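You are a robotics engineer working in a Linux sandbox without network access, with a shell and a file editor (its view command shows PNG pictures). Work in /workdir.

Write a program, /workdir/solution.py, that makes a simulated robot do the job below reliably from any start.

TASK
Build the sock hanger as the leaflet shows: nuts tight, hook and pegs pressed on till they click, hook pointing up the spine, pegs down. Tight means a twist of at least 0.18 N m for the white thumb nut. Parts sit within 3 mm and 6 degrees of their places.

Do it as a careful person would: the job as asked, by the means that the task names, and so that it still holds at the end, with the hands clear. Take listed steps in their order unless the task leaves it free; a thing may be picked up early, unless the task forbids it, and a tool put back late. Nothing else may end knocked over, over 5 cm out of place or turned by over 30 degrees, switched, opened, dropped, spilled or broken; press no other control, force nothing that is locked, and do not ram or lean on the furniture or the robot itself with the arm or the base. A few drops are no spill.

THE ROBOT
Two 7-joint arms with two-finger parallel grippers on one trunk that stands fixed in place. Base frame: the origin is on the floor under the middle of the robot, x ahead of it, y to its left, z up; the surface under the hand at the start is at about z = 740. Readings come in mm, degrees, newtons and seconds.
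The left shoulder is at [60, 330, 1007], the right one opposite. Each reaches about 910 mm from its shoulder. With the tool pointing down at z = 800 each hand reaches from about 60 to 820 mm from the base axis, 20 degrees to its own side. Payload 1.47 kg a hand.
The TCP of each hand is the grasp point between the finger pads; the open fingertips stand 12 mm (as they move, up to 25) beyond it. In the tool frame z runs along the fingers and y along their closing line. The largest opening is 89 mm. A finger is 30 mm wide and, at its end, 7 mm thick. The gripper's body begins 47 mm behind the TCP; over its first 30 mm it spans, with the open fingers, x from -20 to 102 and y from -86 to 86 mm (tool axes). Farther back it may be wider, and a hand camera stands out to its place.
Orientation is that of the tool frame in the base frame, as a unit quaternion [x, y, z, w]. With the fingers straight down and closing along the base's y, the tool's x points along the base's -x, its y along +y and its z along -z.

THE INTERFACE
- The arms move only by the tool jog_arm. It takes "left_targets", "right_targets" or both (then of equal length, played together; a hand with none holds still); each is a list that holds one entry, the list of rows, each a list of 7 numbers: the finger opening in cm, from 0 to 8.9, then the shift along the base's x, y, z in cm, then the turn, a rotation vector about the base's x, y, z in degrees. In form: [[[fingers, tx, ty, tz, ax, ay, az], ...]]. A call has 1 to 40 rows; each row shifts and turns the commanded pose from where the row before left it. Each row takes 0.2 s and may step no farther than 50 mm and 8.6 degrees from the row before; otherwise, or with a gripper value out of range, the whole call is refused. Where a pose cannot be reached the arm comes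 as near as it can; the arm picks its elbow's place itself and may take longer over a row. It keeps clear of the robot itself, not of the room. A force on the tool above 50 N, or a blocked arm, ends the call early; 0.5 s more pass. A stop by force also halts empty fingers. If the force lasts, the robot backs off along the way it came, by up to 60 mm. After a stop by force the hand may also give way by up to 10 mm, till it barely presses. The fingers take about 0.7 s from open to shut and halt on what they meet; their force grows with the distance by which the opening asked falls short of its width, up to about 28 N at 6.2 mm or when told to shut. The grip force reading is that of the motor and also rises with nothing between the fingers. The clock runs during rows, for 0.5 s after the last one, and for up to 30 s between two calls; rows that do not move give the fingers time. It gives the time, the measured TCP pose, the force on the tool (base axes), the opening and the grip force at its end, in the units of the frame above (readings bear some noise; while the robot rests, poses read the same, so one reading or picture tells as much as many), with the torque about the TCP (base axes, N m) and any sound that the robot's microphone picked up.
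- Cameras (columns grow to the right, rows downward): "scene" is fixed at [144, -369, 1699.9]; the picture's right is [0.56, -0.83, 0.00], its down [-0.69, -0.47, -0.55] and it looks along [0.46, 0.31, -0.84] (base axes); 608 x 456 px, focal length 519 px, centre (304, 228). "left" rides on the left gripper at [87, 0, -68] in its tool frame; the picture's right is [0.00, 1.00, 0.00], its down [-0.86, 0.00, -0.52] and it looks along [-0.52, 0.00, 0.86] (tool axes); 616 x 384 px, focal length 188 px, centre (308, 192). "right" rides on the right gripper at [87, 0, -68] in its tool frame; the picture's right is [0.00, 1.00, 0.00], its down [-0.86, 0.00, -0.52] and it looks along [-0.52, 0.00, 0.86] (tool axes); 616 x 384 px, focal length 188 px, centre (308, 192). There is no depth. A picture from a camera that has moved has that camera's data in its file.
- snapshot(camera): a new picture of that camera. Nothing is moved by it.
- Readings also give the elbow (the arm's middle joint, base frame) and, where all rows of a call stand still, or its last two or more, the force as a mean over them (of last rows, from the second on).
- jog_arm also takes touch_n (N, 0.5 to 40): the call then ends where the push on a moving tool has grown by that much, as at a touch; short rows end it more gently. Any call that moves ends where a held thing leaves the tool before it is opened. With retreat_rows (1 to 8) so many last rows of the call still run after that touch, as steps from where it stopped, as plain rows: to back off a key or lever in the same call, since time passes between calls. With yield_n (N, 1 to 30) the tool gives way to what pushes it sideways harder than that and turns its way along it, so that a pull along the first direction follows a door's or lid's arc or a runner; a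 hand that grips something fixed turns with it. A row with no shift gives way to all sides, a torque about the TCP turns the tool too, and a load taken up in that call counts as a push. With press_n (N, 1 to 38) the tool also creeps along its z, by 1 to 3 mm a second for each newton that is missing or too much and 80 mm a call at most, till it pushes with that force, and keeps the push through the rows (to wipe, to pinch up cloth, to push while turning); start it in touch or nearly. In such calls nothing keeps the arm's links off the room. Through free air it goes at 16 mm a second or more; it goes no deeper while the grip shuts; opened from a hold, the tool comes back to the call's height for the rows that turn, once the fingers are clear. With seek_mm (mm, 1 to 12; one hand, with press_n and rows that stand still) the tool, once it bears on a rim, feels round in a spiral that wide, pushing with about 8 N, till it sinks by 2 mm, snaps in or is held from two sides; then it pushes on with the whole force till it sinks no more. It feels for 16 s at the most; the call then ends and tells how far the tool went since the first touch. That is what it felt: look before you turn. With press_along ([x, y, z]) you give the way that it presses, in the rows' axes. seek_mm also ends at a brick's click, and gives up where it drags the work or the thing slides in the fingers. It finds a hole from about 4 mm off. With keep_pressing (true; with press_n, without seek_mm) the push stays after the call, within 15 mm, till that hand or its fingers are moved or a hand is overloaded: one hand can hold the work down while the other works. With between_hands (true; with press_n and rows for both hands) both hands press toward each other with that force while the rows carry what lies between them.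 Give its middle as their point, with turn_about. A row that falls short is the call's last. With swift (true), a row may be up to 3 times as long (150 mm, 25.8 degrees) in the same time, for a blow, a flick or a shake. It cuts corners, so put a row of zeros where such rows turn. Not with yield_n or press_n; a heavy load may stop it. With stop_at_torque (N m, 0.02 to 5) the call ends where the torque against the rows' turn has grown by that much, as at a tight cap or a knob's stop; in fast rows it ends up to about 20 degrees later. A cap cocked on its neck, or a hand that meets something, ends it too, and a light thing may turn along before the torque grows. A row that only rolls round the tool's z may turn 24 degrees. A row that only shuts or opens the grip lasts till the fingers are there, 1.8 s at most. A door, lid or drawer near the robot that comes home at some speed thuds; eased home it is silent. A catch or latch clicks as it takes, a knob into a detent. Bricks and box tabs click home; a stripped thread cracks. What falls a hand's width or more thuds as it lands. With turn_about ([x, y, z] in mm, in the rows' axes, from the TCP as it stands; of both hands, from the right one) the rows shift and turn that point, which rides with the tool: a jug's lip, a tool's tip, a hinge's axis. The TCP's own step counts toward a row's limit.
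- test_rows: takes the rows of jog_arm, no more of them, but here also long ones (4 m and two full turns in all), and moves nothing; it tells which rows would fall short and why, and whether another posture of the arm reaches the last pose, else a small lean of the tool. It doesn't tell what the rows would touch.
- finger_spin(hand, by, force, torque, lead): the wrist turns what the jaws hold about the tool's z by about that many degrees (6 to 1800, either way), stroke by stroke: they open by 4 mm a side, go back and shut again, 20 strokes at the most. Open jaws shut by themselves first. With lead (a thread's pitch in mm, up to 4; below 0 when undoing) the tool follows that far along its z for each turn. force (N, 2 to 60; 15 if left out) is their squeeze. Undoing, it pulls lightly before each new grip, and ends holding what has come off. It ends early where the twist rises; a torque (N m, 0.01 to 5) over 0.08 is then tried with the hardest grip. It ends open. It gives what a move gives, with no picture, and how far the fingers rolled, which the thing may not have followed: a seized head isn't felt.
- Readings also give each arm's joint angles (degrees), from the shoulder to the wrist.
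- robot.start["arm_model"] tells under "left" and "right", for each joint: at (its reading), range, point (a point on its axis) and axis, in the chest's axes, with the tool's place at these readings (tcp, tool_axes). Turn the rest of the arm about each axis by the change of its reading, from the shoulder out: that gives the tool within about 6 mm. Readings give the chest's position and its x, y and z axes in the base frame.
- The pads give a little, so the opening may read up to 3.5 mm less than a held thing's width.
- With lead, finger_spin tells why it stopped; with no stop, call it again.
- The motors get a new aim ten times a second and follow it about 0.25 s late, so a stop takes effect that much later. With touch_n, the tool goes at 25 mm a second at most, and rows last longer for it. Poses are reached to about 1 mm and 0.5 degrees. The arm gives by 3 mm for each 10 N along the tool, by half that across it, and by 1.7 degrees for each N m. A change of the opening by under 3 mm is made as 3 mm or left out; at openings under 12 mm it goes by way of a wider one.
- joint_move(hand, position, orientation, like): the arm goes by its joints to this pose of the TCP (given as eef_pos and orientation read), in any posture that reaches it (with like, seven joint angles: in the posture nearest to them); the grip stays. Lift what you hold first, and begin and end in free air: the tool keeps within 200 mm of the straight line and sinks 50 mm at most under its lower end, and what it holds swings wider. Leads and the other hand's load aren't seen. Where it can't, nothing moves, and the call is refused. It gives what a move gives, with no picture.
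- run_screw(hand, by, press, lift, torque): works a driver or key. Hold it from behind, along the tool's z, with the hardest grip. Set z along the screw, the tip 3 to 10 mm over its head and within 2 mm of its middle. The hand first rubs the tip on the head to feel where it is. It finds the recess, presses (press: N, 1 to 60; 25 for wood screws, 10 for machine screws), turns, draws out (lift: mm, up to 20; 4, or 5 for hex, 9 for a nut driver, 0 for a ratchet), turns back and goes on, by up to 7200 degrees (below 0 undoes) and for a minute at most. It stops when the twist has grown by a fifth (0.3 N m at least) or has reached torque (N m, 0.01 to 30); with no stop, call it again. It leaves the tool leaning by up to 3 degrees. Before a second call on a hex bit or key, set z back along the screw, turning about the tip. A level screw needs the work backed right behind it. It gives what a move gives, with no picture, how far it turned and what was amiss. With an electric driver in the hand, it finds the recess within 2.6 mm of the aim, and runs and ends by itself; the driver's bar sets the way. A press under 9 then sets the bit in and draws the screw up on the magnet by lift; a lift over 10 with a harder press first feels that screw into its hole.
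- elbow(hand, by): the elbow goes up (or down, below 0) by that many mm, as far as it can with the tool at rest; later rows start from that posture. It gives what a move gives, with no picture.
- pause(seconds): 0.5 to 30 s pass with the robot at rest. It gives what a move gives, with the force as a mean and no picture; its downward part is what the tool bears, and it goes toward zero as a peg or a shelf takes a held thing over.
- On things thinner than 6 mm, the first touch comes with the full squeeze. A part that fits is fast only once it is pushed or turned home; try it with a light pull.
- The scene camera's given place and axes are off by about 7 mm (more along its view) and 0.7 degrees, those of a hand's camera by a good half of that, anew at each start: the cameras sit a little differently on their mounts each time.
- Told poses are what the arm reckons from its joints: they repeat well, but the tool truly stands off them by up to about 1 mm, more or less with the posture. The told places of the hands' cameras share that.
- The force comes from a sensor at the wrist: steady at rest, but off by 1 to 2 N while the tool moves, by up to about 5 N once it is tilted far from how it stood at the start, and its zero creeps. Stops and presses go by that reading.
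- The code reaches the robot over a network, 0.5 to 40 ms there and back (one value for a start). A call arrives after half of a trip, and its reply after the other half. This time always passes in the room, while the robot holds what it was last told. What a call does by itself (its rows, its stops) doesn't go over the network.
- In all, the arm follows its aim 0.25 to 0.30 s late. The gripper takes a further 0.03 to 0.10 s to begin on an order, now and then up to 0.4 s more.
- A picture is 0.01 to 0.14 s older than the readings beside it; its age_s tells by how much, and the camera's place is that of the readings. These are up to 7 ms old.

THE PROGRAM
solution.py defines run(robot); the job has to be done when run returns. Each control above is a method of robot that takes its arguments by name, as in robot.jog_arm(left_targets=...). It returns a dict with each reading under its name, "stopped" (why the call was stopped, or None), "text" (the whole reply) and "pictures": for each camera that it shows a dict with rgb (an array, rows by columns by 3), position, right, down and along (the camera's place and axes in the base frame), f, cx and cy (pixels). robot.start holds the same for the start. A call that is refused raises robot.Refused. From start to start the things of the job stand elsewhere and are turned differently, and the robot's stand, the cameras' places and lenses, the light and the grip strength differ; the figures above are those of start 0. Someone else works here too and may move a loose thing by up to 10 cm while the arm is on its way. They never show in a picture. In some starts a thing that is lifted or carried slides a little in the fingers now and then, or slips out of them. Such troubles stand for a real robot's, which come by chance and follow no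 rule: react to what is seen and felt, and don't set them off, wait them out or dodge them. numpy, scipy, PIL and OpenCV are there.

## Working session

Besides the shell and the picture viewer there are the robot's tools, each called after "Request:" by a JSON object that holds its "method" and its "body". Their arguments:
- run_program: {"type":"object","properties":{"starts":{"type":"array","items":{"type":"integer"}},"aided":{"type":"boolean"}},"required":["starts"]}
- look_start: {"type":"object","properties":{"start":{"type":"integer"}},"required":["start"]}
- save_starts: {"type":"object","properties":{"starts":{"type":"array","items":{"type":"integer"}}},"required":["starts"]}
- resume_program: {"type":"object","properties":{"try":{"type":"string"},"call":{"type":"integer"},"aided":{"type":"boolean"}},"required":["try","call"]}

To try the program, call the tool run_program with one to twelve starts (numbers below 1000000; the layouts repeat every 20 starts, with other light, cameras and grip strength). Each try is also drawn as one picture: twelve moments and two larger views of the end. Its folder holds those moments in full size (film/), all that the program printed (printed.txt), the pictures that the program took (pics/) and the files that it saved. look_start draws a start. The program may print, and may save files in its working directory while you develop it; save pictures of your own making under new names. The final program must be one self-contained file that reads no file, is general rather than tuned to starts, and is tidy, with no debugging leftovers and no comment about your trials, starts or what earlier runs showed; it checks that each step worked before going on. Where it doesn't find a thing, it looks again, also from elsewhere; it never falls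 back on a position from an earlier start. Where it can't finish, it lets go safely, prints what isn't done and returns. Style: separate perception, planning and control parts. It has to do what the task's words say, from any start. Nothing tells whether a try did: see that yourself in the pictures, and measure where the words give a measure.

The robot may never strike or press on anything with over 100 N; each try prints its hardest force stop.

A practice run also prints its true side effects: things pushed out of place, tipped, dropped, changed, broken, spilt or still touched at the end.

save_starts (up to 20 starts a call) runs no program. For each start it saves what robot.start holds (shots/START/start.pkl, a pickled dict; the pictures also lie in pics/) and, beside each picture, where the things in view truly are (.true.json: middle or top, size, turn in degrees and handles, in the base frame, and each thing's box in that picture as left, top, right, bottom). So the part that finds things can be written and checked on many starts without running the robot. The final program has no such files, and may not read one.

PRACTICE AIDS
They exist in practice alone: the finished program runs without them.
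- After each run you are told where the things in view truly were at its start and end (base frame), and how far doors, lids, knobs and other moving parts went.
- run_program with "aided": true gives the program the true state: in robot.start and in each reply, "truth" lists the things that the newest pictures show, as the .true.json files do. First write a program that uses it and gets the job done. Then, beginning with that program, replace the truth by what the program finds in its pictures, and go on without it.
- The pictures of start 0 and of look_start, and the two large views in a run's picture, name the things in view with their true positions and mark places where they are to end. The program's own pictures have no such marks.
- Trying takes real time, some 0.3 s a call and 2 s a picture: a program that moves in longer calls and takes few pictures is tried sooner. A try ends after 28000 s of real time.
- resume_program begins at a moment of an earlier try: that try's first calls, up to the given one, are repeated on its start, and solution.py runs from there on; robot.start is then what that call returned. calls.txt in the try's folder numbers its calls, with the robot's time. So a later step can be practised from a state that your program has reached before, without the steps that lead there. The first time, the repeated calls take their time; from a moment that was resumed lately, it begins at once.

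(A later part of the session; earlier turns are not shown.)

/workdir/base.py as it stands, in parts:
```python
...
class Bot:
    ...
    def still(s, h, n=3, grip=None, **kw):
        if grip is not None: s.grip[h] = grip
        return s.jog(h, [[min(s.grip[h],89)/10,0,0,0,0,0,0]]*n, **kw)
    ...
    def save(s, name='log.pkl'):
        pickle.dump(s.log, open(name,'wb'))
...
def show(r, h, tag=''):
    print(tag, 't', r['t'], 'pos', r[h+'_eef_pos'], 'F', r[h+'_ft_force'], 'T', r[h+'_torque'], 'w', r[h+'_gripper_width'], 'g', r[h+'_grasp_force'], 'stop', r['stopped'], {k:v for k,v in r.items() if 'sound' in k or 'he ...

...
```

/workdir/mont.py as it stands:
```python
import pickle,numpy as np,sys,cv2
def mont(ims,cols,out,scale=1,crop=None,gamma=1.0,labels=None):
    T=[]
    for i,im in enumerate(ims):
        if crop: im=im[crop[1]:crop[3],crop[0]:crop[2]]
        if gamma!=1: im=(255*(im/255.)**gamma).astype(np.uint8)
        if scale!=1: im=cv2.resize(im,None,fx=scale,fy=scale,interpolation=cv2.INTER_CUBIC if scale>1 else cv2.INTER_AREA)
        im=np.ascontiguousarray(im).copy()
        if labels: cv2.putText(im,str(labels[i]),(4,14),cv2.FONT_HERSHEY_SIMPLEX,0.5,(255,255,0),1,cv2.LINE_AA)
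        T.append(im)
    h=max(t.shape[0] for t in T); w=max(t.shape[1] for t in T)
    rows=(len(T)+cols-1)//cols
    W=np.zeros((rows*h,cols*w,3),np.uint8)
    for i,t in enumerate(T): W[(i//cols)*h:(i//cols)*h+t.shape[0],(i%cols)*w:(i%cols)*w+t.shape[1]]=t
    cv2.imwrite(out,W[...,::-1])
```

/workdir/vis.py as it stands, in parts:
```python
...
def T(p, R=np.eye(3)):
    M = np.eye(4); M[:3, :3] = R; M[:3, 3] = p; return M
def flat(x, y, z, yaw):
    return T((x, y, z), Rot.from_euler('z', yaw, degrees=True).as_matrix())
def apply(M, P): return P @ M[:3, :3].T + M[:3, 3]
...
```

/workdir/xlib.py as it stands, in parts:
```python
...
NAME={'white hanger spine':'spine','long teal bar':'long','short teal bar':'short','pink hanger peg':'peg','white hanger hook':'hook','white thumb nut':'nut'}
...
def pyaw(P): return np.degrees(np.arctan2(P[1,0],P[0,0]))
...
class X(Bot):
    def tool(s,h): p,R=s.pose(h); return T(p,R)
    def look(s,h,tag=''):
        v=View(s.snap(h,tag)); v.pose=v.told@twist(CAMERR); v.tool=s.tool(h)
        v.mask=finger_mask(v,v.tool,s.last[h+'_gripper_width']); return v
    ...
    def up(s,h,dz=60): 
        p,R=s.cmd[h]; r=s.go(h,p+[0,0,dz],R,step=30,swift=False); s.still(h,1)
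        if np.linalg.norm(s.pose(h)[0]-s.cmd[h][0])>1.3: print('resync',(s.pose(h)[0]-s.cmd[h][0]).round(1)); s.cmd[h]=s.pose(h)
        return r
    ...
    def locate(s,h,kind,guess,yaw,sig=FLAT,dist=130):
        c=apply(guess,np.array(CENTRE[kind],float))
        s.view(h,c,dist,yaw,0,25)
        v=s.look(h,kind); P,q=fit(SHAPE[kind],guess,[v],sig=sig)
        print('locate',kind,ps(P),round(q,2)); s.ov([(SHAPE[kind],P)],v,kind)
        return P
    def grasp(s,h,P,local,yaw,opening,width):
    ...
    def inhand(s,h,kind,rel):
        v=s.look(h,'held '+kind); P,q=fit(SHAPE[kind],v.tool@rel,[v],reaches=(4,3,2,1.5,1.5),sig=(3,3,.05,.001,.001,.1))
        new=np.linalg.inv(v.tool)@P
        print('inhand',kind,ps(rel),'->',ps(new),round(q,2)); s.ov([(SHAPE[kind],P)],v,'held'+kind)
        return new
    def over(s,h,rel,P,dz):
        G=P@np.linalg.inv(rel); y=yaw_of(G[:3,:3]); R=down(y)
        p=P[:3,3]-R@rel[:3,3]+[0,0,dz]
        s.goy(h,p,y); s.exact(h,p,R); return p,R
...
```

```bash
cd /workdir && cat xlib.py && cat exp.py && cat dimfit.py && cat last.sh && ls runs
```

```text
DIM['spine'].update(s1=26.7,s2=-63,rib0=9.3,rib1=12.6,ribz=7.3,py=68.5,pz=16.7,sc=1.6)
DIM['bar'].update(bz=11.8,tz=2.3,py=-15,pr=2.4,pz=12,p0=36,p1=134)
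DIM['peg'].update({'er': 6.3, 'hr': 2.4, 'ez0': 2.4, 'ez': 11.2, 'sw': 2.3, 'sz0': 4.5, 'sz': 9.2, 'sy': -26.4, 'hy': -11.8, 'hx0': 6.4, 'hx1': 9.7, 'bz': 11.0, 'ky': -30.8, 'kx0': 3.35, 'my': -37.6, 'mx': 6.1, 'jy': -47.4, 'jx': 5.9, 'ty': -58.0, 'tx': 3.3, 'vy': -36.4})
DIM['hook'].update({'er': 9.07, 'hr': 3.07, 'ez0': 5.8, 'ez': 16.0, 'nw': 4.57, 'ny': 15.9, 'nz': 12.7, 'nz0': 6.5, 'tr': 4.66, 'tz': 4.8, 'cy': 47.7, 'R': 23, 'a0': -89.5, 'a1': 204.5})
DIM['nut'].update(r=13.5,h=16.3,r1=12)
DIM['short']=dict(DIM['bar'],half=114,p0=44,p1=104)
SHAPE=dict(spine=Shape('white',spine(DIM['spine'])),long=Shape('teal',bar(DIM['bar'])),short=Shape('teal',bar(DIM['short'],2)),peg=Shape('pink',peg(DIM['peg'])),hook=Shape('white',hook(DIM['hook'])),nut=Shape('white',nut(DIM['nut'])))
CENTRE=dict(spine=(0,0,13.5),long=(0,-6,7),short=(0,-6,7),peg=(0,-25.7,6),hook=(0,33,8),nut=(0,0,9))
NAME={'white hanger spine':'spine','long teal bar':'long','short teal bar':'short','pink hanger peg':'peg','white hanger hook':'hook','white thumb nut':'nut'}
CAMERR=np.r_[-1.17,0.12,-3.05,np.radians([0.05,-0.08,0.46])]
def tip(g): return 25.3-54.7+np.sqrt(54.7**2-(g/2-9)**2)
def fit(shape,pose,views,reaches=(6,4,3,2,1.5,1.5),sig=(1e3,1e3,1e3,1e3,1e3,1e3)):
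    p0=pose.copy(); W=1/np.array(sig,float)**2
    for reach in reaches:
        H=np.diag(W+np.r_[.01,.01,.01,1,1,1]); g=-W*np.r_[pose[:3,3]-p0[:3,3],Rot.from_matrix(pose[:3,:3]@p0[:3,:3].T).as_rotvec()]
        good=tot=0
        for v in views:
            m=match(shape,pose,v,reach)
            if m is None: continue
            w=m['w']*m['px']/(1+(m['off']/(reach*.35))**2)**2
            gw=m['grad']@v.pose[:3,:3].T
            J=np.c_[gw,np.cross(m['P']-pose[:3,3],gw)]
            H+=J.T@(J*w[:,None]); g+=J.T@(w*m['off']); good+=(m['px']*m['w']*(abs(m['off'])<.8)).sum(); tot+=m['px'].sum()
        x=np.linalg.solve(H,g)
        pose=T(pose[:3,3]+x[:3],Rot.from_rotvec(x[3:]).as_matrix()@pose[:3,:3])
    return pose,good/max(tot,1)
FLAT=(1e3,1e3,.02,1e-4,1e-4,1e3)
def ps(P): return np.r_[P[:3,3],Rot.from_matrix(P[:3,:3]).as_euler('xyz',degrees=True)].round(2).tolist()
def pyaw(P): return np.degrees(np.arctan2(P[1,0],P[0,0]))
def truth_poses(truth,kind):
    return [flat(*t['centre'],t['yaw'])@T(-np.array(CENTRE[kind])) for t in truth if NAME.get(t['name'])==kind]
def finger_mask(v,tool,g):
    m=np.ones(v.lum.shape,np.uint8); z=tip(g)
    for k in (-1,1):
        for (y0,y1,z0,z1) in ((g/2-.5,g/2+7.5,z-42,z+.5),(g/2+2,g/2+13,z-50,z-18),(g/2,g/2+40,z-80,z-38)):
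            uv=v.project(apply(tool,box(-16,16,k*y0,k*y1,z0,z1)[0]))[0]
            cv2.fillConvexPoly(m,cv2.convexHull(uv.round().astype(np.int32)),0)
    m[334:]=0
    return cv2.erode(m,np.ones((3,3),np.uint8))
class X(Bot):
    def tool(s,h): p,R=s.pose(h); return T(p,R)
    def look(s,h,tag=''):
        v=View(s.snap(h,tag)); v.pose=v.told@twist(CAMERR); v.tool=s.tool(h)
        v.mask=finger_mask(v,v.tool,s.last[h+'_gripper_width']); return v
    def ov(s,items,v,tag):
        s.n+=1; cv2.imwrite(f'ov{s.n:02d}_{tag}.png',overlay(items,v,-500,25)[...,::-1])
    def up(s,h,dz=60): 
        p,R=s.cmd[h]; r=s.go(h,p+[0,0,dz],R,step=30,swift=False); s.still(h,1)
        if np.linalg.norm(s.pose(h)[0]-s.cmd[h][0])>1.3: print('resync',(s.pose(h)[0]-s.cmd[h][0]).round(1)); s.cmd[h]=s.pose(h)
        return r
    def exact(s,h,p,R):
        s.still(h,1)
        e=s.pose(h)[0]-p
        if np.linalg.norm(e)>1: print('   off',e.round(1))
    def locate(s,h,kind,guess,yaw,sig=FLAT,dist=130):
        c=apply(guess,np.array(CENTRE[kind],float))
        s.view(h,c,dist,yaw,0,25)
        v=s.look(h,kind); P,q=fit(SHAPE[kind],guess,[v],sig=sig)
        print('locate',kind,ps(P),round(q,2)); s.ov([(SHAPE[kind],P)],v,kind)
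        return P
    def grasp(s,h,P,local,yaw,opening,width):
        g=apply(P,np.array(local,float))+[0,0,max(tip(width),tip(opening))]
        s.goy(h,g+[0,0,30],yaw,grip=opening)
        s.exact(h,g+[0,0,30],down(yaw))
        r=s.go(h,g,down(yaw),step=5,touch_n=6); show(r,h,'down')
        r=s.still(h,1,grip=0); show(r,h,'shut')
        rel=np.linalg.inv(s.tool(h))@P
        r=s.up(h,45); show(r,h,'lifted')
        return rel
    def inhand(s,h,kind,rel):
        v=s.look(h,'held '+kind); P,q=fit(SHAPE[kind],v.tool@rel,[v],reaches=(4,3,2,1.5,1.5),sig=(3,3,.05,.001,.001,.1))
        new=np.linalg.inv(v.tool)@P
        print('inhand',kind,ps(rel),'->',ps(new),round(q,2)); s.ov([(SHAPE[kind],P)],v,'held'+kind)
        return new
    def over(s,h,rel,P,dz):
        G=P@np.linalg.inv(rel); y=yaw_of(G[:3,:3]); R=down(y)
        p=P[:3,3]-R@rel[:3,3]+[0,0,dz]
        s.goy(h,p,y); s.exact(h,p,R); return p,R
    def put(s,h,rel,P,opening):
        s.over(h,rel,P,45); p,R=s.over(h,rel,P,4)
        r=s.go(h,p-[0,0,6],R,step=1.5,touch_n=3); show(r,h,'put')
        s.still(h,1,grip=opening); s.up(h,50)
    def down_trace(s,h,n,dz,tag,**kw):
        for i in range(n):
            r=s.jog(h,[[s.grip[h]/10,0,0,-dz/10,0,0,0]],**kw); show(r,h,tag)
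            if r['stopped'] or r[h+'_ft_force'][2]>32: break
def show(r, h, tag=''):
    known=[k for k in r if k.startswith(('left_','right_','chest','left joints','right joints')) or k in('t','text','stopped','pictures','truth')]
    print(tag, 't', r['t'], 'pos', r[h+'_eef_pos'], 'F', r[h+'_ft_force'], 'T', r[h+'_torque'], 'w', r[h+'_gripper_width'], 'g', r[h+'_grasp_force'], (r['stopped'] or '')[:75], {k:v for k,v in r.items() if k not in known} or '')
def run(robot):
    b = X(robot); h='left'; b.grip[h]=0
    S=flat(625.29,44.27,750,-90.32); G=S@T((0,-63,0))
    rel=T((0.04,0.94,33.49),Rot.from_euler('xyz',[179.88,0.02,-0.06],degrees=True).as_matrix())
    print(ps(G))
    for dx,dy in ((0,0),(-.7,0),(.7,0),(-1.4,0),(0,.7),(0,-.7),(0,-1.4),(0,1.4)):
        p,R=b.over(h,rel,T((dx,dy,0))@G,25)
        r=b.go(h,p-[0,0,12],R,step=1,touch_n=2.5)
        print((dx,dy),'hole at',(apply(b.tool(h),rel[:3,3])-G[:3,3]).round(2)); show(r,h,'   ')
        b.go(h,p,R,step=3)
    b.look(h)
    p,R=b.over(h,rel,T((2,2,0))@G,23)
    r=b.still(h,5,press_n=6,seek_mm=4); print(r['text'][-400:]); show(r,h,'seek')
    print('hole at',(apply(b.tool(h),rel[:3,3])-G[:3,3]).round(2))
    b.still(h,1,grip=32); b.up(h,60)
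    b.locate(h,'long',G,180,dist=150)
    b.save()
from vis import *
import pickle, copy
from mont import mont
MAKE=dict(spine=spine,bar=bar,peg=peg,hook=hook,nut=nut,short=lambda d:bar(d,2))
COL=dict(spine='white',bar='teal',short='teal',peg='pink',hook='white',nut='white')
def bundle(views, objs, dims, free, cam=None, reaches=(8,6,4,3,2,2,1.5,1.5,1.5), start_free=4, verbose=True, pervw=0.15):
    """objs: list of [kind, pose, view indices, tilt_sigma]"""
    cam=np.zeros(6) if cam is None else cam
    names=[(k,n) for k in free for n in free[k]]
    dv=np.zeros((len(views),3))
    for it,reach in enumerate(reaches):
        sh={k:Shape(COL[k],MAKE[k](dims[k])) for k in {o[0] for o in objs}}
        dP={}
        for k,n in names:
            d=dict(dims[k]); d[n]+=.01
            V=(np.vstack([v for v,_ in MAKE[k](d)])-sh[k].verts)/.01
            dP[k,n]=V[sh[k].ij[:,0]]*(1-sh[k].t)+V[sh[k].ij[:,1]]*sh[k].t
        N=6+6*len(objs)+len(names)+3*len(views)
        H=np.zeros((N,N)); g=np.zeros(N); res=[]
        for v,e in zip(views,dv): v.pose=T(e)@v.told@twist(cam)
        for oi,(k,pose,vi,ts) in enumerate(objs):
            for j in vi:
                v=views[j]; m=match(sh[k],pose,v,reach)
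                if m is None: continue
                w=m['w']*m['px']/(1+(m['off']/(reach*.3))**2)**2
                J=np.zeros((len(w),N))
                J[:,:3]=-m['grad']; J[:,3:6]=-np.cross(m['q'],m['grad'])
                gw=m['grad']@v.pose[:3,:3].T
                o=6+6*oi
                J[:,o:o+3]=gw; J[:,o+3:o+6]=np.cross(m['P']-pose[:3,3],gw)
                if it>=start_free:
                    for ni,(kk,n) in enumerate(names):
                        if kk==k: J[:,6+6*len(objs)+ni]=(gw*(dP[k,n][m['i']]@pose[:3,:3].T)).sum(1)
                o=6+6*len(objs)+len(names)+3*j; J[:,o:o+3]=-gw
                H+=J.T@(J*w[:,None]); g+=J.T@(w*m['off']); res.append(np.c_[m['off'],m['w']])
            o=6+6*oi
            tilt=np.cross(pose[:3,2],[0,0,1])
            H[o+3,o+3]+=1/ts**2; H[o+4,o+4]+=1/ts**2; g[o+3:o+5]+=tilt[:2]/ts**2
            H[o+5,o+5]+=1e3
        o=6+6*len(objs)+len(names)
        H[np.arange(o,N),np.arange(o,N)]+=1/pervw**2; g[o:]-=dv.ravel()/pervw**2
        H+=np.eye(N)*1.0
        x=np.linalg.solve(H,g)
        cam=cam+x[:6]; dv+=x[o:].reshape(-1,3)
        for oi,ob in enumerate(objs):
            d=x[6+6*oi:12+6*oi]; P=ob[1]
            ob[1]=T(P[:3,3]+d[:3],Rot.from_rotvec(d[3:]).as_matrix()@P[:3,:3])
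        for ni,(k,n) in enumerate(names): dims[k][n]+=x[6+6*len(objs)+ni]
        r=np.vstack(res)
        if verbose: print(it,'med',np.median(abs(r[r[:,1]>.3,0])).round(3),'cam',cam[:3].round(2),np.degrees(cam[3:]).round(2))
    for v,e in zip(views,dv): v.pose=T(e)@v.told@twist(cam)
    for ob in objs: print(ob[0],ob[1][:3,3].round(2),Rot.from_matrix(ob[1][:3,:3]).as_euler('xyz',degrees=True).round(2))
    for k in free: print(k,{n:round(float(dims[k][n]),2) for n in dims[k]})
    if verbose: print('dv',{j:tuple(e.round(1).tolist()) for j,e in enumerate(dv) if abs(e).max()>0})
    return cam,{k:Shape(COL[k],MAKE[k](dims[k])) for k in {o[0] for o in objs}}
def mk(l):
    v=View(l); v.mask[222:]=0; return v
if __name__=='__main__':
    L=pickle.load(open('runs/003_start0/log.pkl','rb'))
    views=[mk(l) for l in L]
    off=lambda c,yaw,d: flat(*c,yaw)@T(d)
    objs=[['spine',flat(680,2,750,-13),[8,9,10,11,12,13,14,17,24,27],1e-3],
          ['bar',off((653,326,750),-2,(0,5.5,0)),[24,25,32,33,34,35,36,37],1e-3],
          ['peg',off((524,-125,750),-34,(0,25,0)),[41,42,43,44,45,46],1e-3],
          ['hook',off((490,125,750),-79,(0,-33,0)),[18,19,20,21,22,23,26,27,28],1e-3],
          ['nut',flat(537,191,750,0),[24,25,26,27,28,18,20,30],1e-3]]
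    dims=copy.deepcopy(DIM)
    free={k:[n for n in dims[k]] for k in dims}
    free['spine'].remove('t'); free['peg'].remove('bz'); free['bar'].remove('hz'); free['hook'].remove('ez'); free['nut'].remove('z')
    cam,sh=bundle(views,objs,dims,free,reaches=(8,6,4,3,3,3,2,2,1.5,1.5,1.5,1.5,1.5))
    pickle.dump((cam,dims,objs),open('fit0.pkl','wb'))
    for k,pose,vi,_ in objs:
        mont([overlay([(sh[k],pose)],views[j],-600) for j in vi[:9]],3,f'v/o_{k}.png')
d=$(ls -d runs/* | tail -1); echo $d; cat $d/printed.txt; tail -1 $d/calls.txt; python3 -c "
from mont import *
import glob
F=sorted(glob.glob('$d/ov*.png'))
if F: mont([cv2.imread(f)[...,::-1] for f in F],4,'v/a.png',labels=[f.split('/')[-1] for f in F])
"
002_start0
003_start0
004_start0
005_start0
006_start0
```

Request:
{"method": "resume_program", "body": {"try": "005_start0", "call": 61, "aided": true}}

```text
start 0: the program ran to its end; ended at 121 s after 41 calls; force stops 0; side effects: none; picture: runs/007_start0/film.png
truly, at the start (base frame, mm): white hanger spine middle [680.0, 2.0, 763.0], turned -13.0 degrees; short teal bar middle [693.0, 455.0, 756.0], turned 148.0 degrees; long teal bar middle [653.0, 326.0, 757.0], turned -2.0 degrees; white thumb nut middle [679.0, 144.0, 759.0], turned 124.0 degrees; pink hanger peg middle [767.0, -69.0, 756.0], turned 58.0 degrees; pink hanger peg middle [627.0, -310.0, 756.0], turned 63.0 degrees; pink hanger peg middle [623.0, -400.0, 746.0], turned 80.0 degrees; pink hanger peg middle [734.0, -345.0, 746.0], turned 106.0 degrees; white thumb nut middle [537.0, 191.0, 759.0], turned -104.0 degrees; pink hanger peg middle [639.0, -121.0, 756.0], turned 84.0 degrees; pink hanger peg middle [743.0, -279.0, 756.0], turned -84.0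 degrees; pink hanger peg middle [450.0, -156.0, 746.0], turned 8.0 degrees; pink hanger peg middle [545.0, -303.0, 756.0], turned -30.0 degrees; pink hanger peg middle [524.0, -125.0, 756.0], turned -34.0 degrees; pink hanger peg middle [523.0, -218.0, 756.0], turned -54.0 degrees; white hanger hook middle [490.0, 125.0, 758.0], turned -79.0 degrees
truly, at the end (base frame, mm): white hanger spine middle [625.0, 45.0, 763.0], turned -91.0 degrees; short teal bar middle [693.0, 455.0, 756.0], turned 148.0 degrees; long teal bar middle [557.0, 45.0, 757.0], turned -91.0 degrees; white thumb nut middle [679.0, 144.0, 759.0], turned 125.0 degrees; pink hanger peg middle [767.0, -69.0, 756.0], turned 58.0 degrees; pink hanger peg middle [627.0, -310.0, 756.0], turned 63.0 degrees; pink hanger peg middle [623.0, -400.0, 746.0], turned 80.0 degrees; pink hanger peg middle [734.0, -345.0, 746.0], turned 106.0 degrees; white thumb nut middle [593.0, 216.0, 759.0], turned -106.0 degrees; pink hanger peg middle [639.0, -121.0, 756.0], turned 84.0 degrees; pink hanger peg middle [743.0, -279.0, 756.0], turned -83.0 degrees; pink hanger peg middle [450.0, -156.0, 746.0], turned 8.0 degrees; pink hanger peg middle [545.0, -303.0, 756.0], turned -30.0 degrees; pink hanger peg middle [524.0, -125.0, 756.0], turned -34.0 degrees; pink hanger peg middle [523.0, -218.0, 756.0], turned -54.0 degrees; white hanger hook middle [533.0, 286.0, 758.0], turned -80.0 degrees
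long as the tool got"}
(-1.4, 0) hole at [-1.43  0.56 21.21]
    t 88.6 pos [561.9, 45.4, 804.7] F [0.0, 0.0, 0.5] T [0.0, -0.03, -0.01] w 18.0 g 28.1 stopped in row 6 (left hand): the force on the tool changed by as much as w {'stopped in row 6 (left hand)': "the force on the tool changed by as much as was asked; the commanded pose now lies on the row's line, as far along as the tool got"}
(0, 0.7) hole at [-0.04  0.25 20.81]
    t 92.7 pos [563.1, 44.9, 804.3] F [-0.4, 0.2, -0.2] T [0.0, -0.06, -0.01] w 18.0 g 27.6 stopped in row 6 (left hand): the force on the tool changed by as much as w {'stopped in row 6 (left hand)': "the force on the tool changed by as much as was asked; the commanded pose now lies on the row's line, as far along as the tool got"}
(0, -0.7) hole at [ 2.000e-02 -6.200e-01  2.091e+01]
    t 96.8 pos [563.2, 43.8, 804.4] F [-0.1, 0.1, 0.2] T [-0.02, -0.05, 0.0] w 18.0 g 27.7 stopped in row 6 (left hand): the force on the tool changed by as much as w {'stopped in row 6 (left hand)': "the force on the tool changed by as much as was asked; the commanded pose now lies on the row's line, as far along as the tool got"}
(0, -1.4) hole at [ 0.07 -1.85 20.91]
    t 102.3 pos [563.4, 43.0, 804.4] F [0.1, -0.2, 0.2] T [0.02, -0.01, -0.01] w 18.0 g 28.4 stopped in row 6 (left hand): the force on the tool changed by as much as w {'stopped in row 6 (left hand)': "the force on the tool changed by as much as was asked; the commanded pose now lies on the row's line, as far along as the tool got"}
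(0, 1.4) hole at [-0.24  1.15 12.81]
    t 107.6 pos [562.8, 45.8, 796.3] F [0.2, 0.1, 0.0] T [0.0, 0.03, 0.0] w 18.0 g 28.1  
 76.4, 75.1]
right_elbow: [-109.2, -326.8, 1251.9]
left joints allow a turn about the tool's z of: [150.0, -270.0]
the left tool went since the first touch: [-2.3, 0.1, -20.2]
chest position: [-0.2, 0.1, 1006.9]
chest axes: [[1.0, 0.0, 0.0], [0.0, 1.0, 0.0], [0.0, 0.0, 1.0]]
stopped in row 5 (left hand): it sank and bears again, or is held from two sides; the commanded pose is now the measured one
seek t 115.3 pos [563.6, 45.8, 784.3] F [-0.3, 0.2, 0.9] T [0.0, -0.01, 0.0] w 18.0 g 27.6 stopped in row 5 (left hand): it sank and bears again, or is held from two  {'the left tool went since the first touch': [-2.3, 0.1, -20.2], 'stopped in row 5 (left hand)': 'it sank and bears again, or is held from two sides; the commanded pose is now the measured one'}
hole at [0.37 1.06 0.81]
locate long [562.7, 44.25, 750.0, -0.0, -0.0, -90.74] 0.9
```

```bash
cd /workdir && cat runs/007_start0/printed.txt | cut -c1-200; cat runs/007_start0/calls.txt | cut -c1-200 | tail -45
```

```text
[562.29, 44.62, 750.0, 0.0, 0.0, -90.32]
(0, 0) hole at [ 0.16  0.25 21.21]
    t 76.5 pos [563.2, 44.9, 804.7] F [-0.2, 0.1, 0.5] T [-0.02, -0.06, 0.0] w 18.0 g 27.8 stopped in row 6 (left hand): the force on the tool changed by as much as w {'stopped in row 6 (left hand)': 
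(-0.7, 0) hole at [-1.04 -0.46 20.91]
    t 80.4 pos [562.0, 44.2, 804.4] F [0.0, 0.0, 0.0] T [0.0, -0.05, -0.01] w 18.0 g 28.0 stopped in row 5 (left hand): the force on the tool changed by as much as w {'stopped in row 5 (left hand)': "
(0.7, 0) hole at [ 0.83 -0.21 20.92]
    t 84.5 pos [564.3, 44.4, 804.4] F [-0.1, 0.0, 0.5] T [0.03, 0.0, -0.01] w 18.0 g 28.2 stopped in row 6 (left hand): the force on the tool changed by as much as w {'stopped in row 6 (left hand)': "
(-1.4, 0) hole at [-1.43  0.56 21.21]
    t 88.6 pos [561.9, 45.4, 804.7] F [0.0, 0.0, 0.5] T [0.0, -0.03, -0.01] w 18.0 g 28.1 stopped in row 6 (left hand): the force on the tool changed by as much as w {'stopped in row 6 (left hand)': "
(0, 0.7) hole at [-0.04  0.25 20.81]
    t 92.7 pos [563.1, 44.9, 804.3] F [-0.4, 0.2, -0.2] T [0.0, -0.06, -0.01] w 18.0 g 27.6 stopped in row 6 (left hand): the force on the tool changed by as much as w {'stopped in row 6 (left hand)':
(0, -0.7) hole at [ 2.000e-02 -6.200e-01  2.091e+01]
    t 96.8 pos [563.2, 43.8, 804.4] F [-0.1, 0.1, 0.2] T [-0.02, -0.05, 0.0] w 18.0 g 27.7 stopped in row 6 (left hand): the force on the tool changed by as much as w {'stopped in row 6 (left hand)': 
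(0, -1.4) hole at [ 0.07 -1.85 20.91]
    t 102.3 pos [563.4, 43.0, 804.4] F [0.1, -0.2, 0.2] T [0.02, -0.01, -0.01] w 18.0 g 28.4 stopped in row 6 (left hand): the force on the tool changed by as much as w {'stopped in row 6 (left hand)'
(0, 1.4) hole at [-0.24  1.15 12.81]
    t 107.6 pos [562.8, 45.8, 796.3] F [0.2, 0.1, 0.0] T [0.0, 0.03, 0.0] w 18.0 g 28.1  
 76.4, 75.1]
right_elbow: [-109.2, -326.8, 1251.9]
left joints allow a turn about the tool's z of: [150.0, -270.0]
the left tool went since the first touch: [-2.3, 0.1, -20.2]
chest position: [-0.2, 0.1, 1006.9]
chest axes: [[1.0, 0.0, 0.0], [0.0, 1.0, 0.0], [0.0, 0.0, 1.0]]
stopped in row 5 (left hand): it sank and bears again, or is held from two sides; the commanded pose is now the measured one
seek t 115.3 pos [563.6, 45.8, 784.3] F [-0.3, 0.2, 0.9] T [0.0, -0.01, 0.0] w 18.0 g 27.6 stopped in row 5 (left hand): it sank and bears again, or is held from two  {'the left tool went since the fi
hole at [0.37 1.06 0.81]
locate long [562.7, 44.25, 750.0, -0.0, -0.0, -90.74] 0.9
58 71.6 s jog_arm
59 72.3 s jog_arm
60 73.1 s jog_arm
61 73.1 s snapshot
62 74.0 s jog_arm
63 74.7 s jog_arm
64 76.5 s jog_arm
65 77.4 s jog_arm
66 78.1 s jog_arm
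67 78.8 s jog_arm
68 80.4 s jog_arm
69 81.3 s jog_arm
70 82.0 s jog_arm
71 82.7 s jog_arm
72 84.5 s jog_arm
73 85.4 s jog_arm
74 86.1 s jog_arm
75 86.8 s jog_arm
76 88.6 s jog_arm
77 89.5 s jog_arm
78 90.2 s jog_arm
79 91.0 s jog_arm
80 92.7 s jog_arm
81 93.7 s jog_arm
82 94.4 s jog_arm
83 95.1 s jog_arm
84 96.8 s jog_arm
85 97.7 s jog_arm
86 99.2 s jog_arm
87 100.6 s jog_arm
88 102.3 s jog_arm
89 103.3 s jog_arm
90 104.0 s jog_arm
91 104.7 s jog_arm
92 107.6 s jog_arm
93 108.9 s jog_arm
94 108.9 s snapshot
95 109.7 s jog_arm
96 110.4 s jog_arm
97 115.3 s jog_arm
98 116.2 s jog_arm
99 117.2 s jog_arm
100 117.9 s jog_arm
101 120.8 s jog_arm
102 120.8 s snapshot
```

View /workdir/runs/007_start0/film.png

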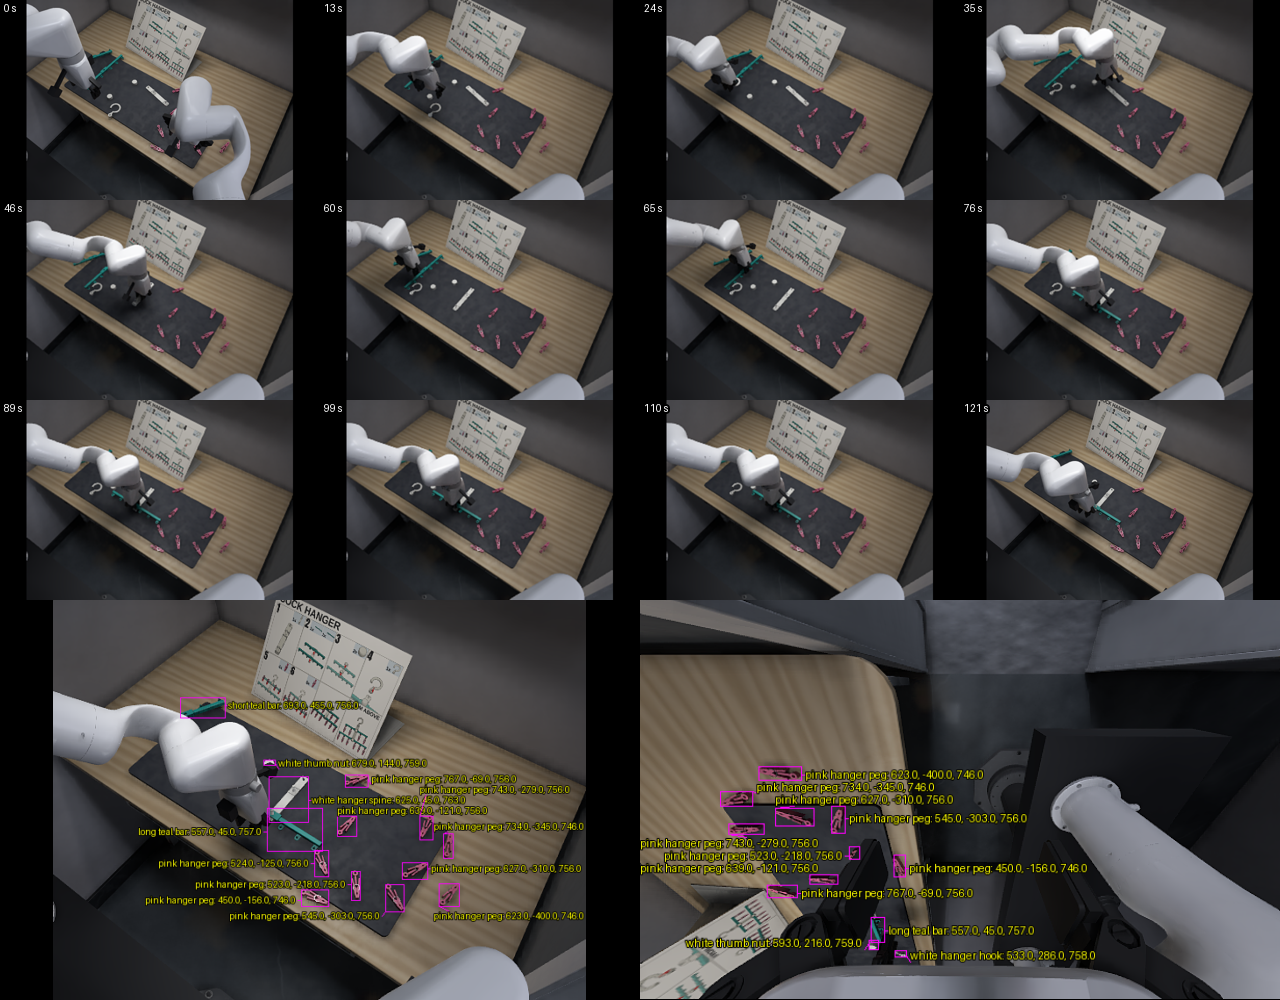

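```bash
cd /workdir && cat > exp.py <<'EOF'
def run(robot):
    b = X(robot); h='left'; b.grip[h]=32
    S=flat(625.29,44.27,750,-90.8)
    b.up(h,40)
    P=flat(693,455,750,148)@T((0,6,0))
    b.view(h,P[:3,3],170,180,0,20); b.look(h,'short')
    P=b.locate(h,'short',P,230,dist=150)
    b.view(h,P[:3,3],150,70,0,20); b.look(h,'short')
    P=b.locate(h,'short',P,148,dist=150)
    rel=b.grasp(h,P,(0,0,8),pyaw(P),40,18)
    rel=b.inhand(h,'short',rel)
    b.up(h,40)
    G=S@T((0,26.7,0))
    p,R=b.over(h,rel,G,60); b.look(h,'over')
    p,R=b.over(h,rel,G,24)
    r=b.still(h,5,press_n=6,seek_mm=4); show(r,h,'seek')
    print('hole at',(apply(b.tool(h),rel[:3,3])-G[:3,3]).round(2))
    b.still(h,1,grip=32); b.up(h,60)
    b.locate(h,'short',G,180,dist=150)
    N=b.locate(h,'nut',flat(679,144,750,0),180)
    rel=b.grasp(h,N,(0,0,5),180,45,27)
    rel=b.inhand(h,'nut',rel)
    G=S@T((0,-63,0))@flat(0,0,0,90.8)
    p,R=b.over(h,rel,G,45); b.look(h,'over')
    p,R=b.over(h,rel,G,29)
    r=b.still(h,5,press_n=6,seek_mm=4); show(r,h,'seek')
    print('hole at',(apply(b.tool(h),rel[:3,3])-G[:3,3]).round(2))
    b.look(h,'on')
    b.save()
EOF
cat base.py vis.py xlib.py exp.py > solution.py
```

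```text
(no output)
```

Request:
{"method": "resume_program", "body": {"try": "007_start0", "call": 102, "aided": true}}

```text
start 0: the program ran to its end; ended at 187 s after 46 calls; force stops 0; side effects: hanger nut0 is still touched; picture: runs/008_start0/film.png
truly, at the start (base frame, mm): white hanger spine middle [680.0, 2.0, 763.0], turned -13.0 degrees; short teal bar middle [693.0, 455.0, 756.0], turned 148.0 degrees; long teal bar middle [653.0, 326.0, 757.0], turned -2.0 degrees; white thumb nut middle [679.0, 144.0, 759.0], turned 124.0 degrees; pink hanger peg middle [767.0, -69.0, 756.0], turned 58.0 degrees; pink hanger peg middle [627.0, -310.0, 756.0], turned 63.0 degrees; pink hanger peg middle [623.0, -400.0, 746.0], turned 80.0 degrees; pink hanger peg middle [734.0, -345.0, 746.0], turned 106.0 degrees; white thumb nut middle [537.0, 191.0, 759.0], turned -104.0 degrees; pink hanger peg middle [639.0, -121.0, 756.0], turned 84.0 degrees; pink hanger peg middle [743.0, -279.0, 756.0], turned -84.0 degrees; pink hanger peg middle [450.0, -156.0, 746.0], turned 8.0 degrees; pink hanger peg middle [545.0, -303.0, 756.0], turned -30.0 degrees; pink hanger peg middle [524.0, -125.0, 756.0], turned -34.0 degrees; pink hanger peg middle [523.0, -218.0, 756.0], turned -54.0 degrees; white hanger hook middle [490.0, 125.0, 758.0], turned -79.0 degrees
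truly, at the end (base frame, mm): white hanger spine middle [628.0, 45.0, 763.0], turned -91.0 degrees; short teal bar middle [648.0, 45.0, 757.0], turned -91.0 degrees; long teal bar middle [560.0, 46.0, 757.0], turned -91.0 degrees; white thumb nut middle [566.0, 46.0, 780.0], turned 128.0 degrees; pink hanger peg middle [767.0, -69.0, 756.0], turned 58.0 degrees; pink hanger peg middle [627.0, -310.0, 756.0], turned 63.0 degrees; pink hanger peg middle [623.0, -400.0, 746.0], turned 80.0 degrees; pink hanger peg middle [734.0, -345.0, 746.0], turned 106.0 degrees; white thumb nut middle [593.0, 216.0, 759.0], turned -106.0 degrees; pink hanger peg middle [639.0, -121.0, 756.0], turned 84.0 degrees; pink hanger peg middle [743.0, -279.0, 756.0], turned -83.0 degrees; pink hanger peg middle [450.0, -156.0, 746.0], turned 8.0 degrees; pink hanger peg middle [545.0, -303.0, 756.0], turned -30.0 degrees; pink hanger peg middle [524.0, -125.0, 756.0], turned -34.0 degrees; pink hanger peg middle [523.0, -218.0, 756.0], turned -54.0 degrees; white hanger hook middle [533.0, 286.0, 758.0], turned -80.0 degrees
locate short [688.88, 450.33, 750.0, 0.0, -0.0, 146.99] 0.37
go err left [709. 505. 829.] 70 [ 0.8 -0.9  2.1] 0.4 [-21.1, 49.1, 9.8, 67.6, -8.1, 63.8, -121.5]
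go err left [632. 493. 838.] 148 [ 0.2 -1.   1.8] 0.2 [-12.5, 31.5, -4.0, 95.5, 2.6, 53.0, -49.6]
locate short [688.62, 449.57, 750.0, 0.0, -0.0, 147.25] 0.56
   off [ 0.4 -0.6  1.4]
down t 137.7 pos [688.3, 449.5, 784.9] F [-0.1, 0.3, 0.5] T [-0.03, -0.01, 0.0] w 39.7 g 0.0  
shut t 138.8 pos [688.3, 449.5, 785.0] F [0.0, 0.2, 0.8] T [0.01, 0.0, 0.0] w 18.0 g 27.8  
resync [ 0.4 -0.6  1.3]
lifted t 139.7 pos [688.5, 449.1, 828.8] F [-0.1, 0.3, -0.6] T [-0.05, 0.0, 0.0] w 18.0 g 27.9  
inhand short [0.17, -0.21, 35.0, -179.97, 0.11, 179.98] -> [0.26, 0.43, 34.99, -179.97, 0.1, -179.3] 0.2
go err left [652.  44. 845.] -90.10402944399345 [1.  1.6 0.8] 0.2 [38.3, 45.7, -19.2, 72.8, 15.2, 64.0, 107.5]
   off [0.8 1.  0.4]
go err left [652.  44. 809.] -90.10402944399345 [1.3 0.1 2.7] 0.4 [38.1, 48.3, -18.4, 74.1, 15.9, 60.1, 107.0]
   off [0.8 0.5 1.5]
seek t 153.0 pos [653.5, 44.5, 785.4] F [-0.5, 0.3, 1.8] T [-0.01, 0.0, 0.0] w 18.0 g 27.6 stopped in row 5 (left hand): it sank and bears again, or is held from two  {'the left tool went since the first touch': [0.7, 0.0, -5.0], 'stopped in row 5 (left hand)': 'it sank and bears again, or is held from two sides; the commanded pose is now the measured one'}
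hole at [ 1.89 -0.08  0.41]
locate short [652.89, 42.34, 750.0, -0.0, -0.0, -90.68] 0.68
locate nut [678.81, 143.43, 750.0, -0.0, 0.0, -3.41] 0.76
down t 163.5 pos [679.7, 143.4, 779.5] F [0.2, -0.1, 0.0] T [0.02, 0.03, 0.0] w 44.3 g 0.1  
shut t 164.6 pos [679.6, 143.4, 779.6] F [0.2, -0.2, 0.1] T [0.02, 0.03, 0.0] w 27.9 g 28.3  
lifted t 165.5 pos [679.1, 143.8, 825.1] F [-0.2, 0.0, -0.2] T [0.0, -0.02, -0.02] w 27.9 g 28.3  
inhand nut [-0.73, 0.03, 29.6, 179.89, 0.12, 3.29] -> [-3.54, 0.82, 29.59, 179.89, 0.12, 3.31] 0.43
   off [0.6 0.8 0.3]
   off [ 0.9  0.3 -0.3]
seek t 187.2 pos [566.3, 45.4, 800.8] F [1.4, -1.0, 4.8] T [0.01, -0.01, 0.02] w 27.9 g 27.9  {'the left tool went since the first touch': [-0.7, -0.4, -4.7]}
hole at [ 0.51 -0.53 21.2 ]
```

```bash
cd /workdir && sh last.sh >/dev/null; python3 -c "
from mont import *
import pickle
L=pickle.load(open('runs/008_start0/log.pkl','rb'))
print([l['tag'] for l in L])
mont([(255*(l['rgb']/255.)**.7).astype('uint8') for l in L[-6:]],2,'v/b.png')
"
```

```text
['short', 'short', 'short', 'short', 'held short', 'over', 'short', 'nut', 'held nut', 'over', 'on']
```

View /workdir/v/a.png

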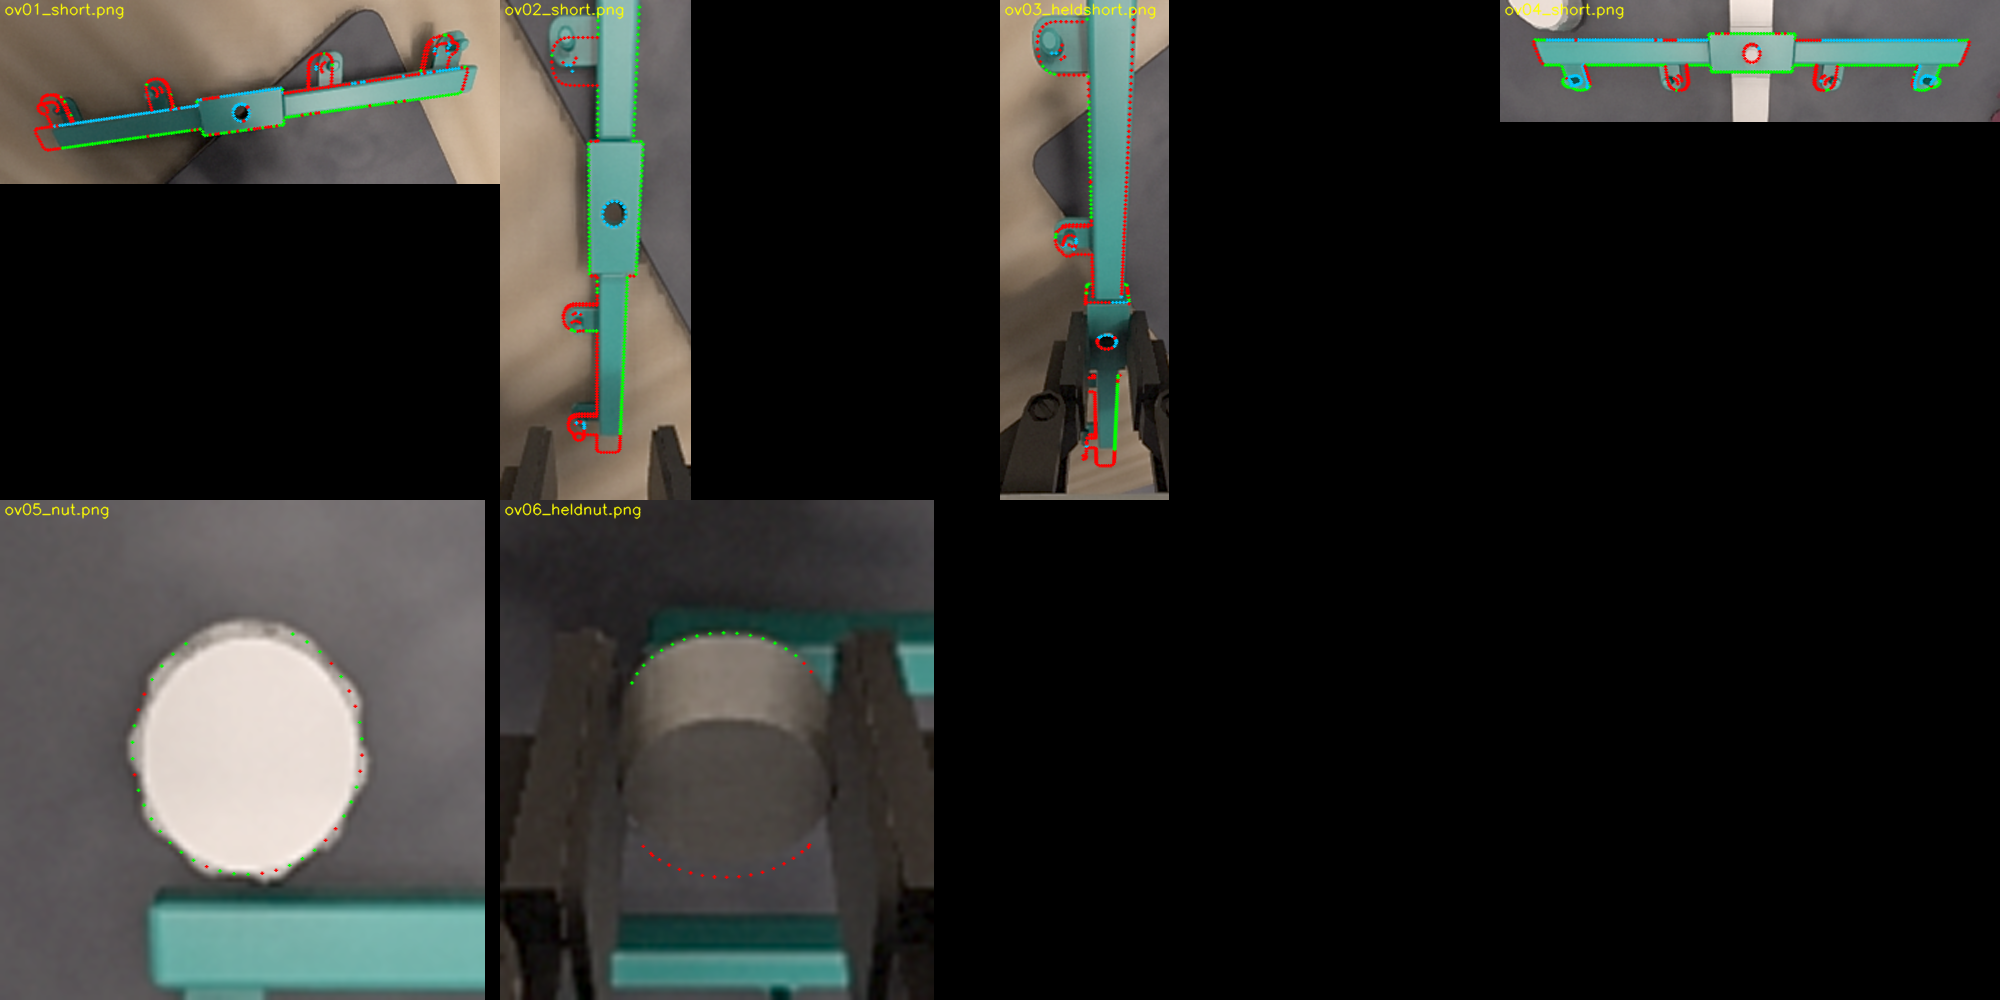

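View /workdir/v/b.png

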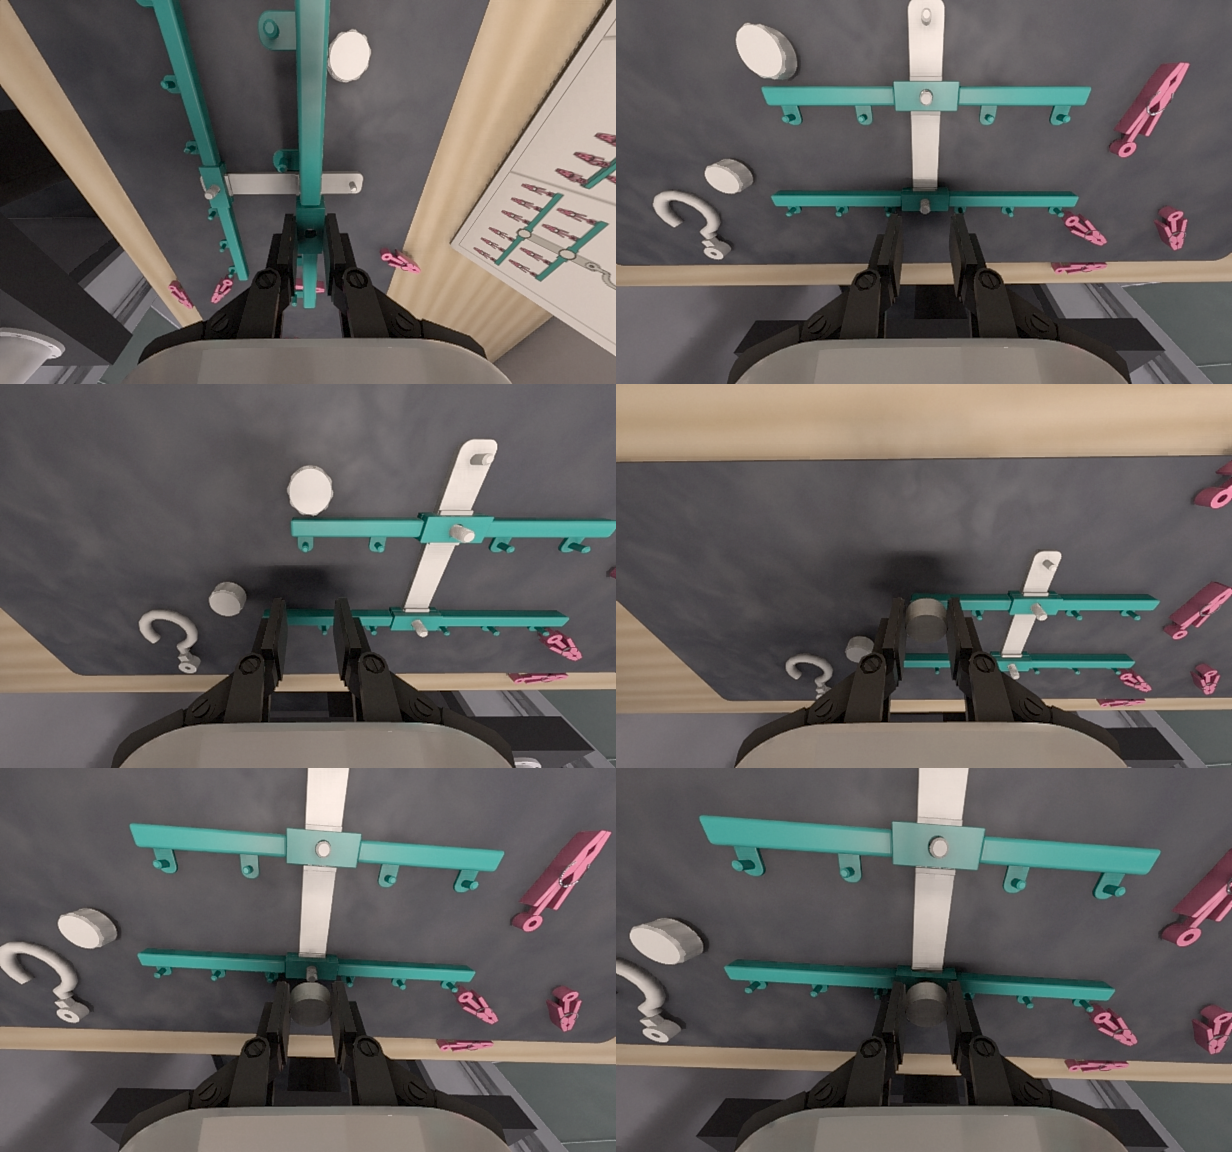

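```bash
cd /workdir && cat > exp.py <<'EOF'
def tr(b,h,names):
    l=b.look(h); t=b.log[-1]['truth']
    print('   truth',[(NAME.get(x['name']),x['centre'],x['yaw'],x.get('tilt')) for x in t if NAME.get(x['name']) in names])
def run(robot):
    b = X(robot); h='left'; b.grip[h]=0
    tr(b,h,('nut','spine'))
    for i in range(6):
        r=b.last=robot.finger_spin(hand=h,by=360,force=15,torque=0.25,lead=1.5)
        show(r,h,'spin'); print(r['left_orientation'],r['left_joint angles'])
        if i==0: print(r['text'])
        tr(b,h,('nut','spine'))
        if 'twist' in r['text']: print(r['text'][-400:])
    b.save()
EOF
cat base.py vis.py xlib.py exp.py > solution.py; tail -1 runs/008_start0/calls.txt
```

```text
148 187.3 s snapshot
```

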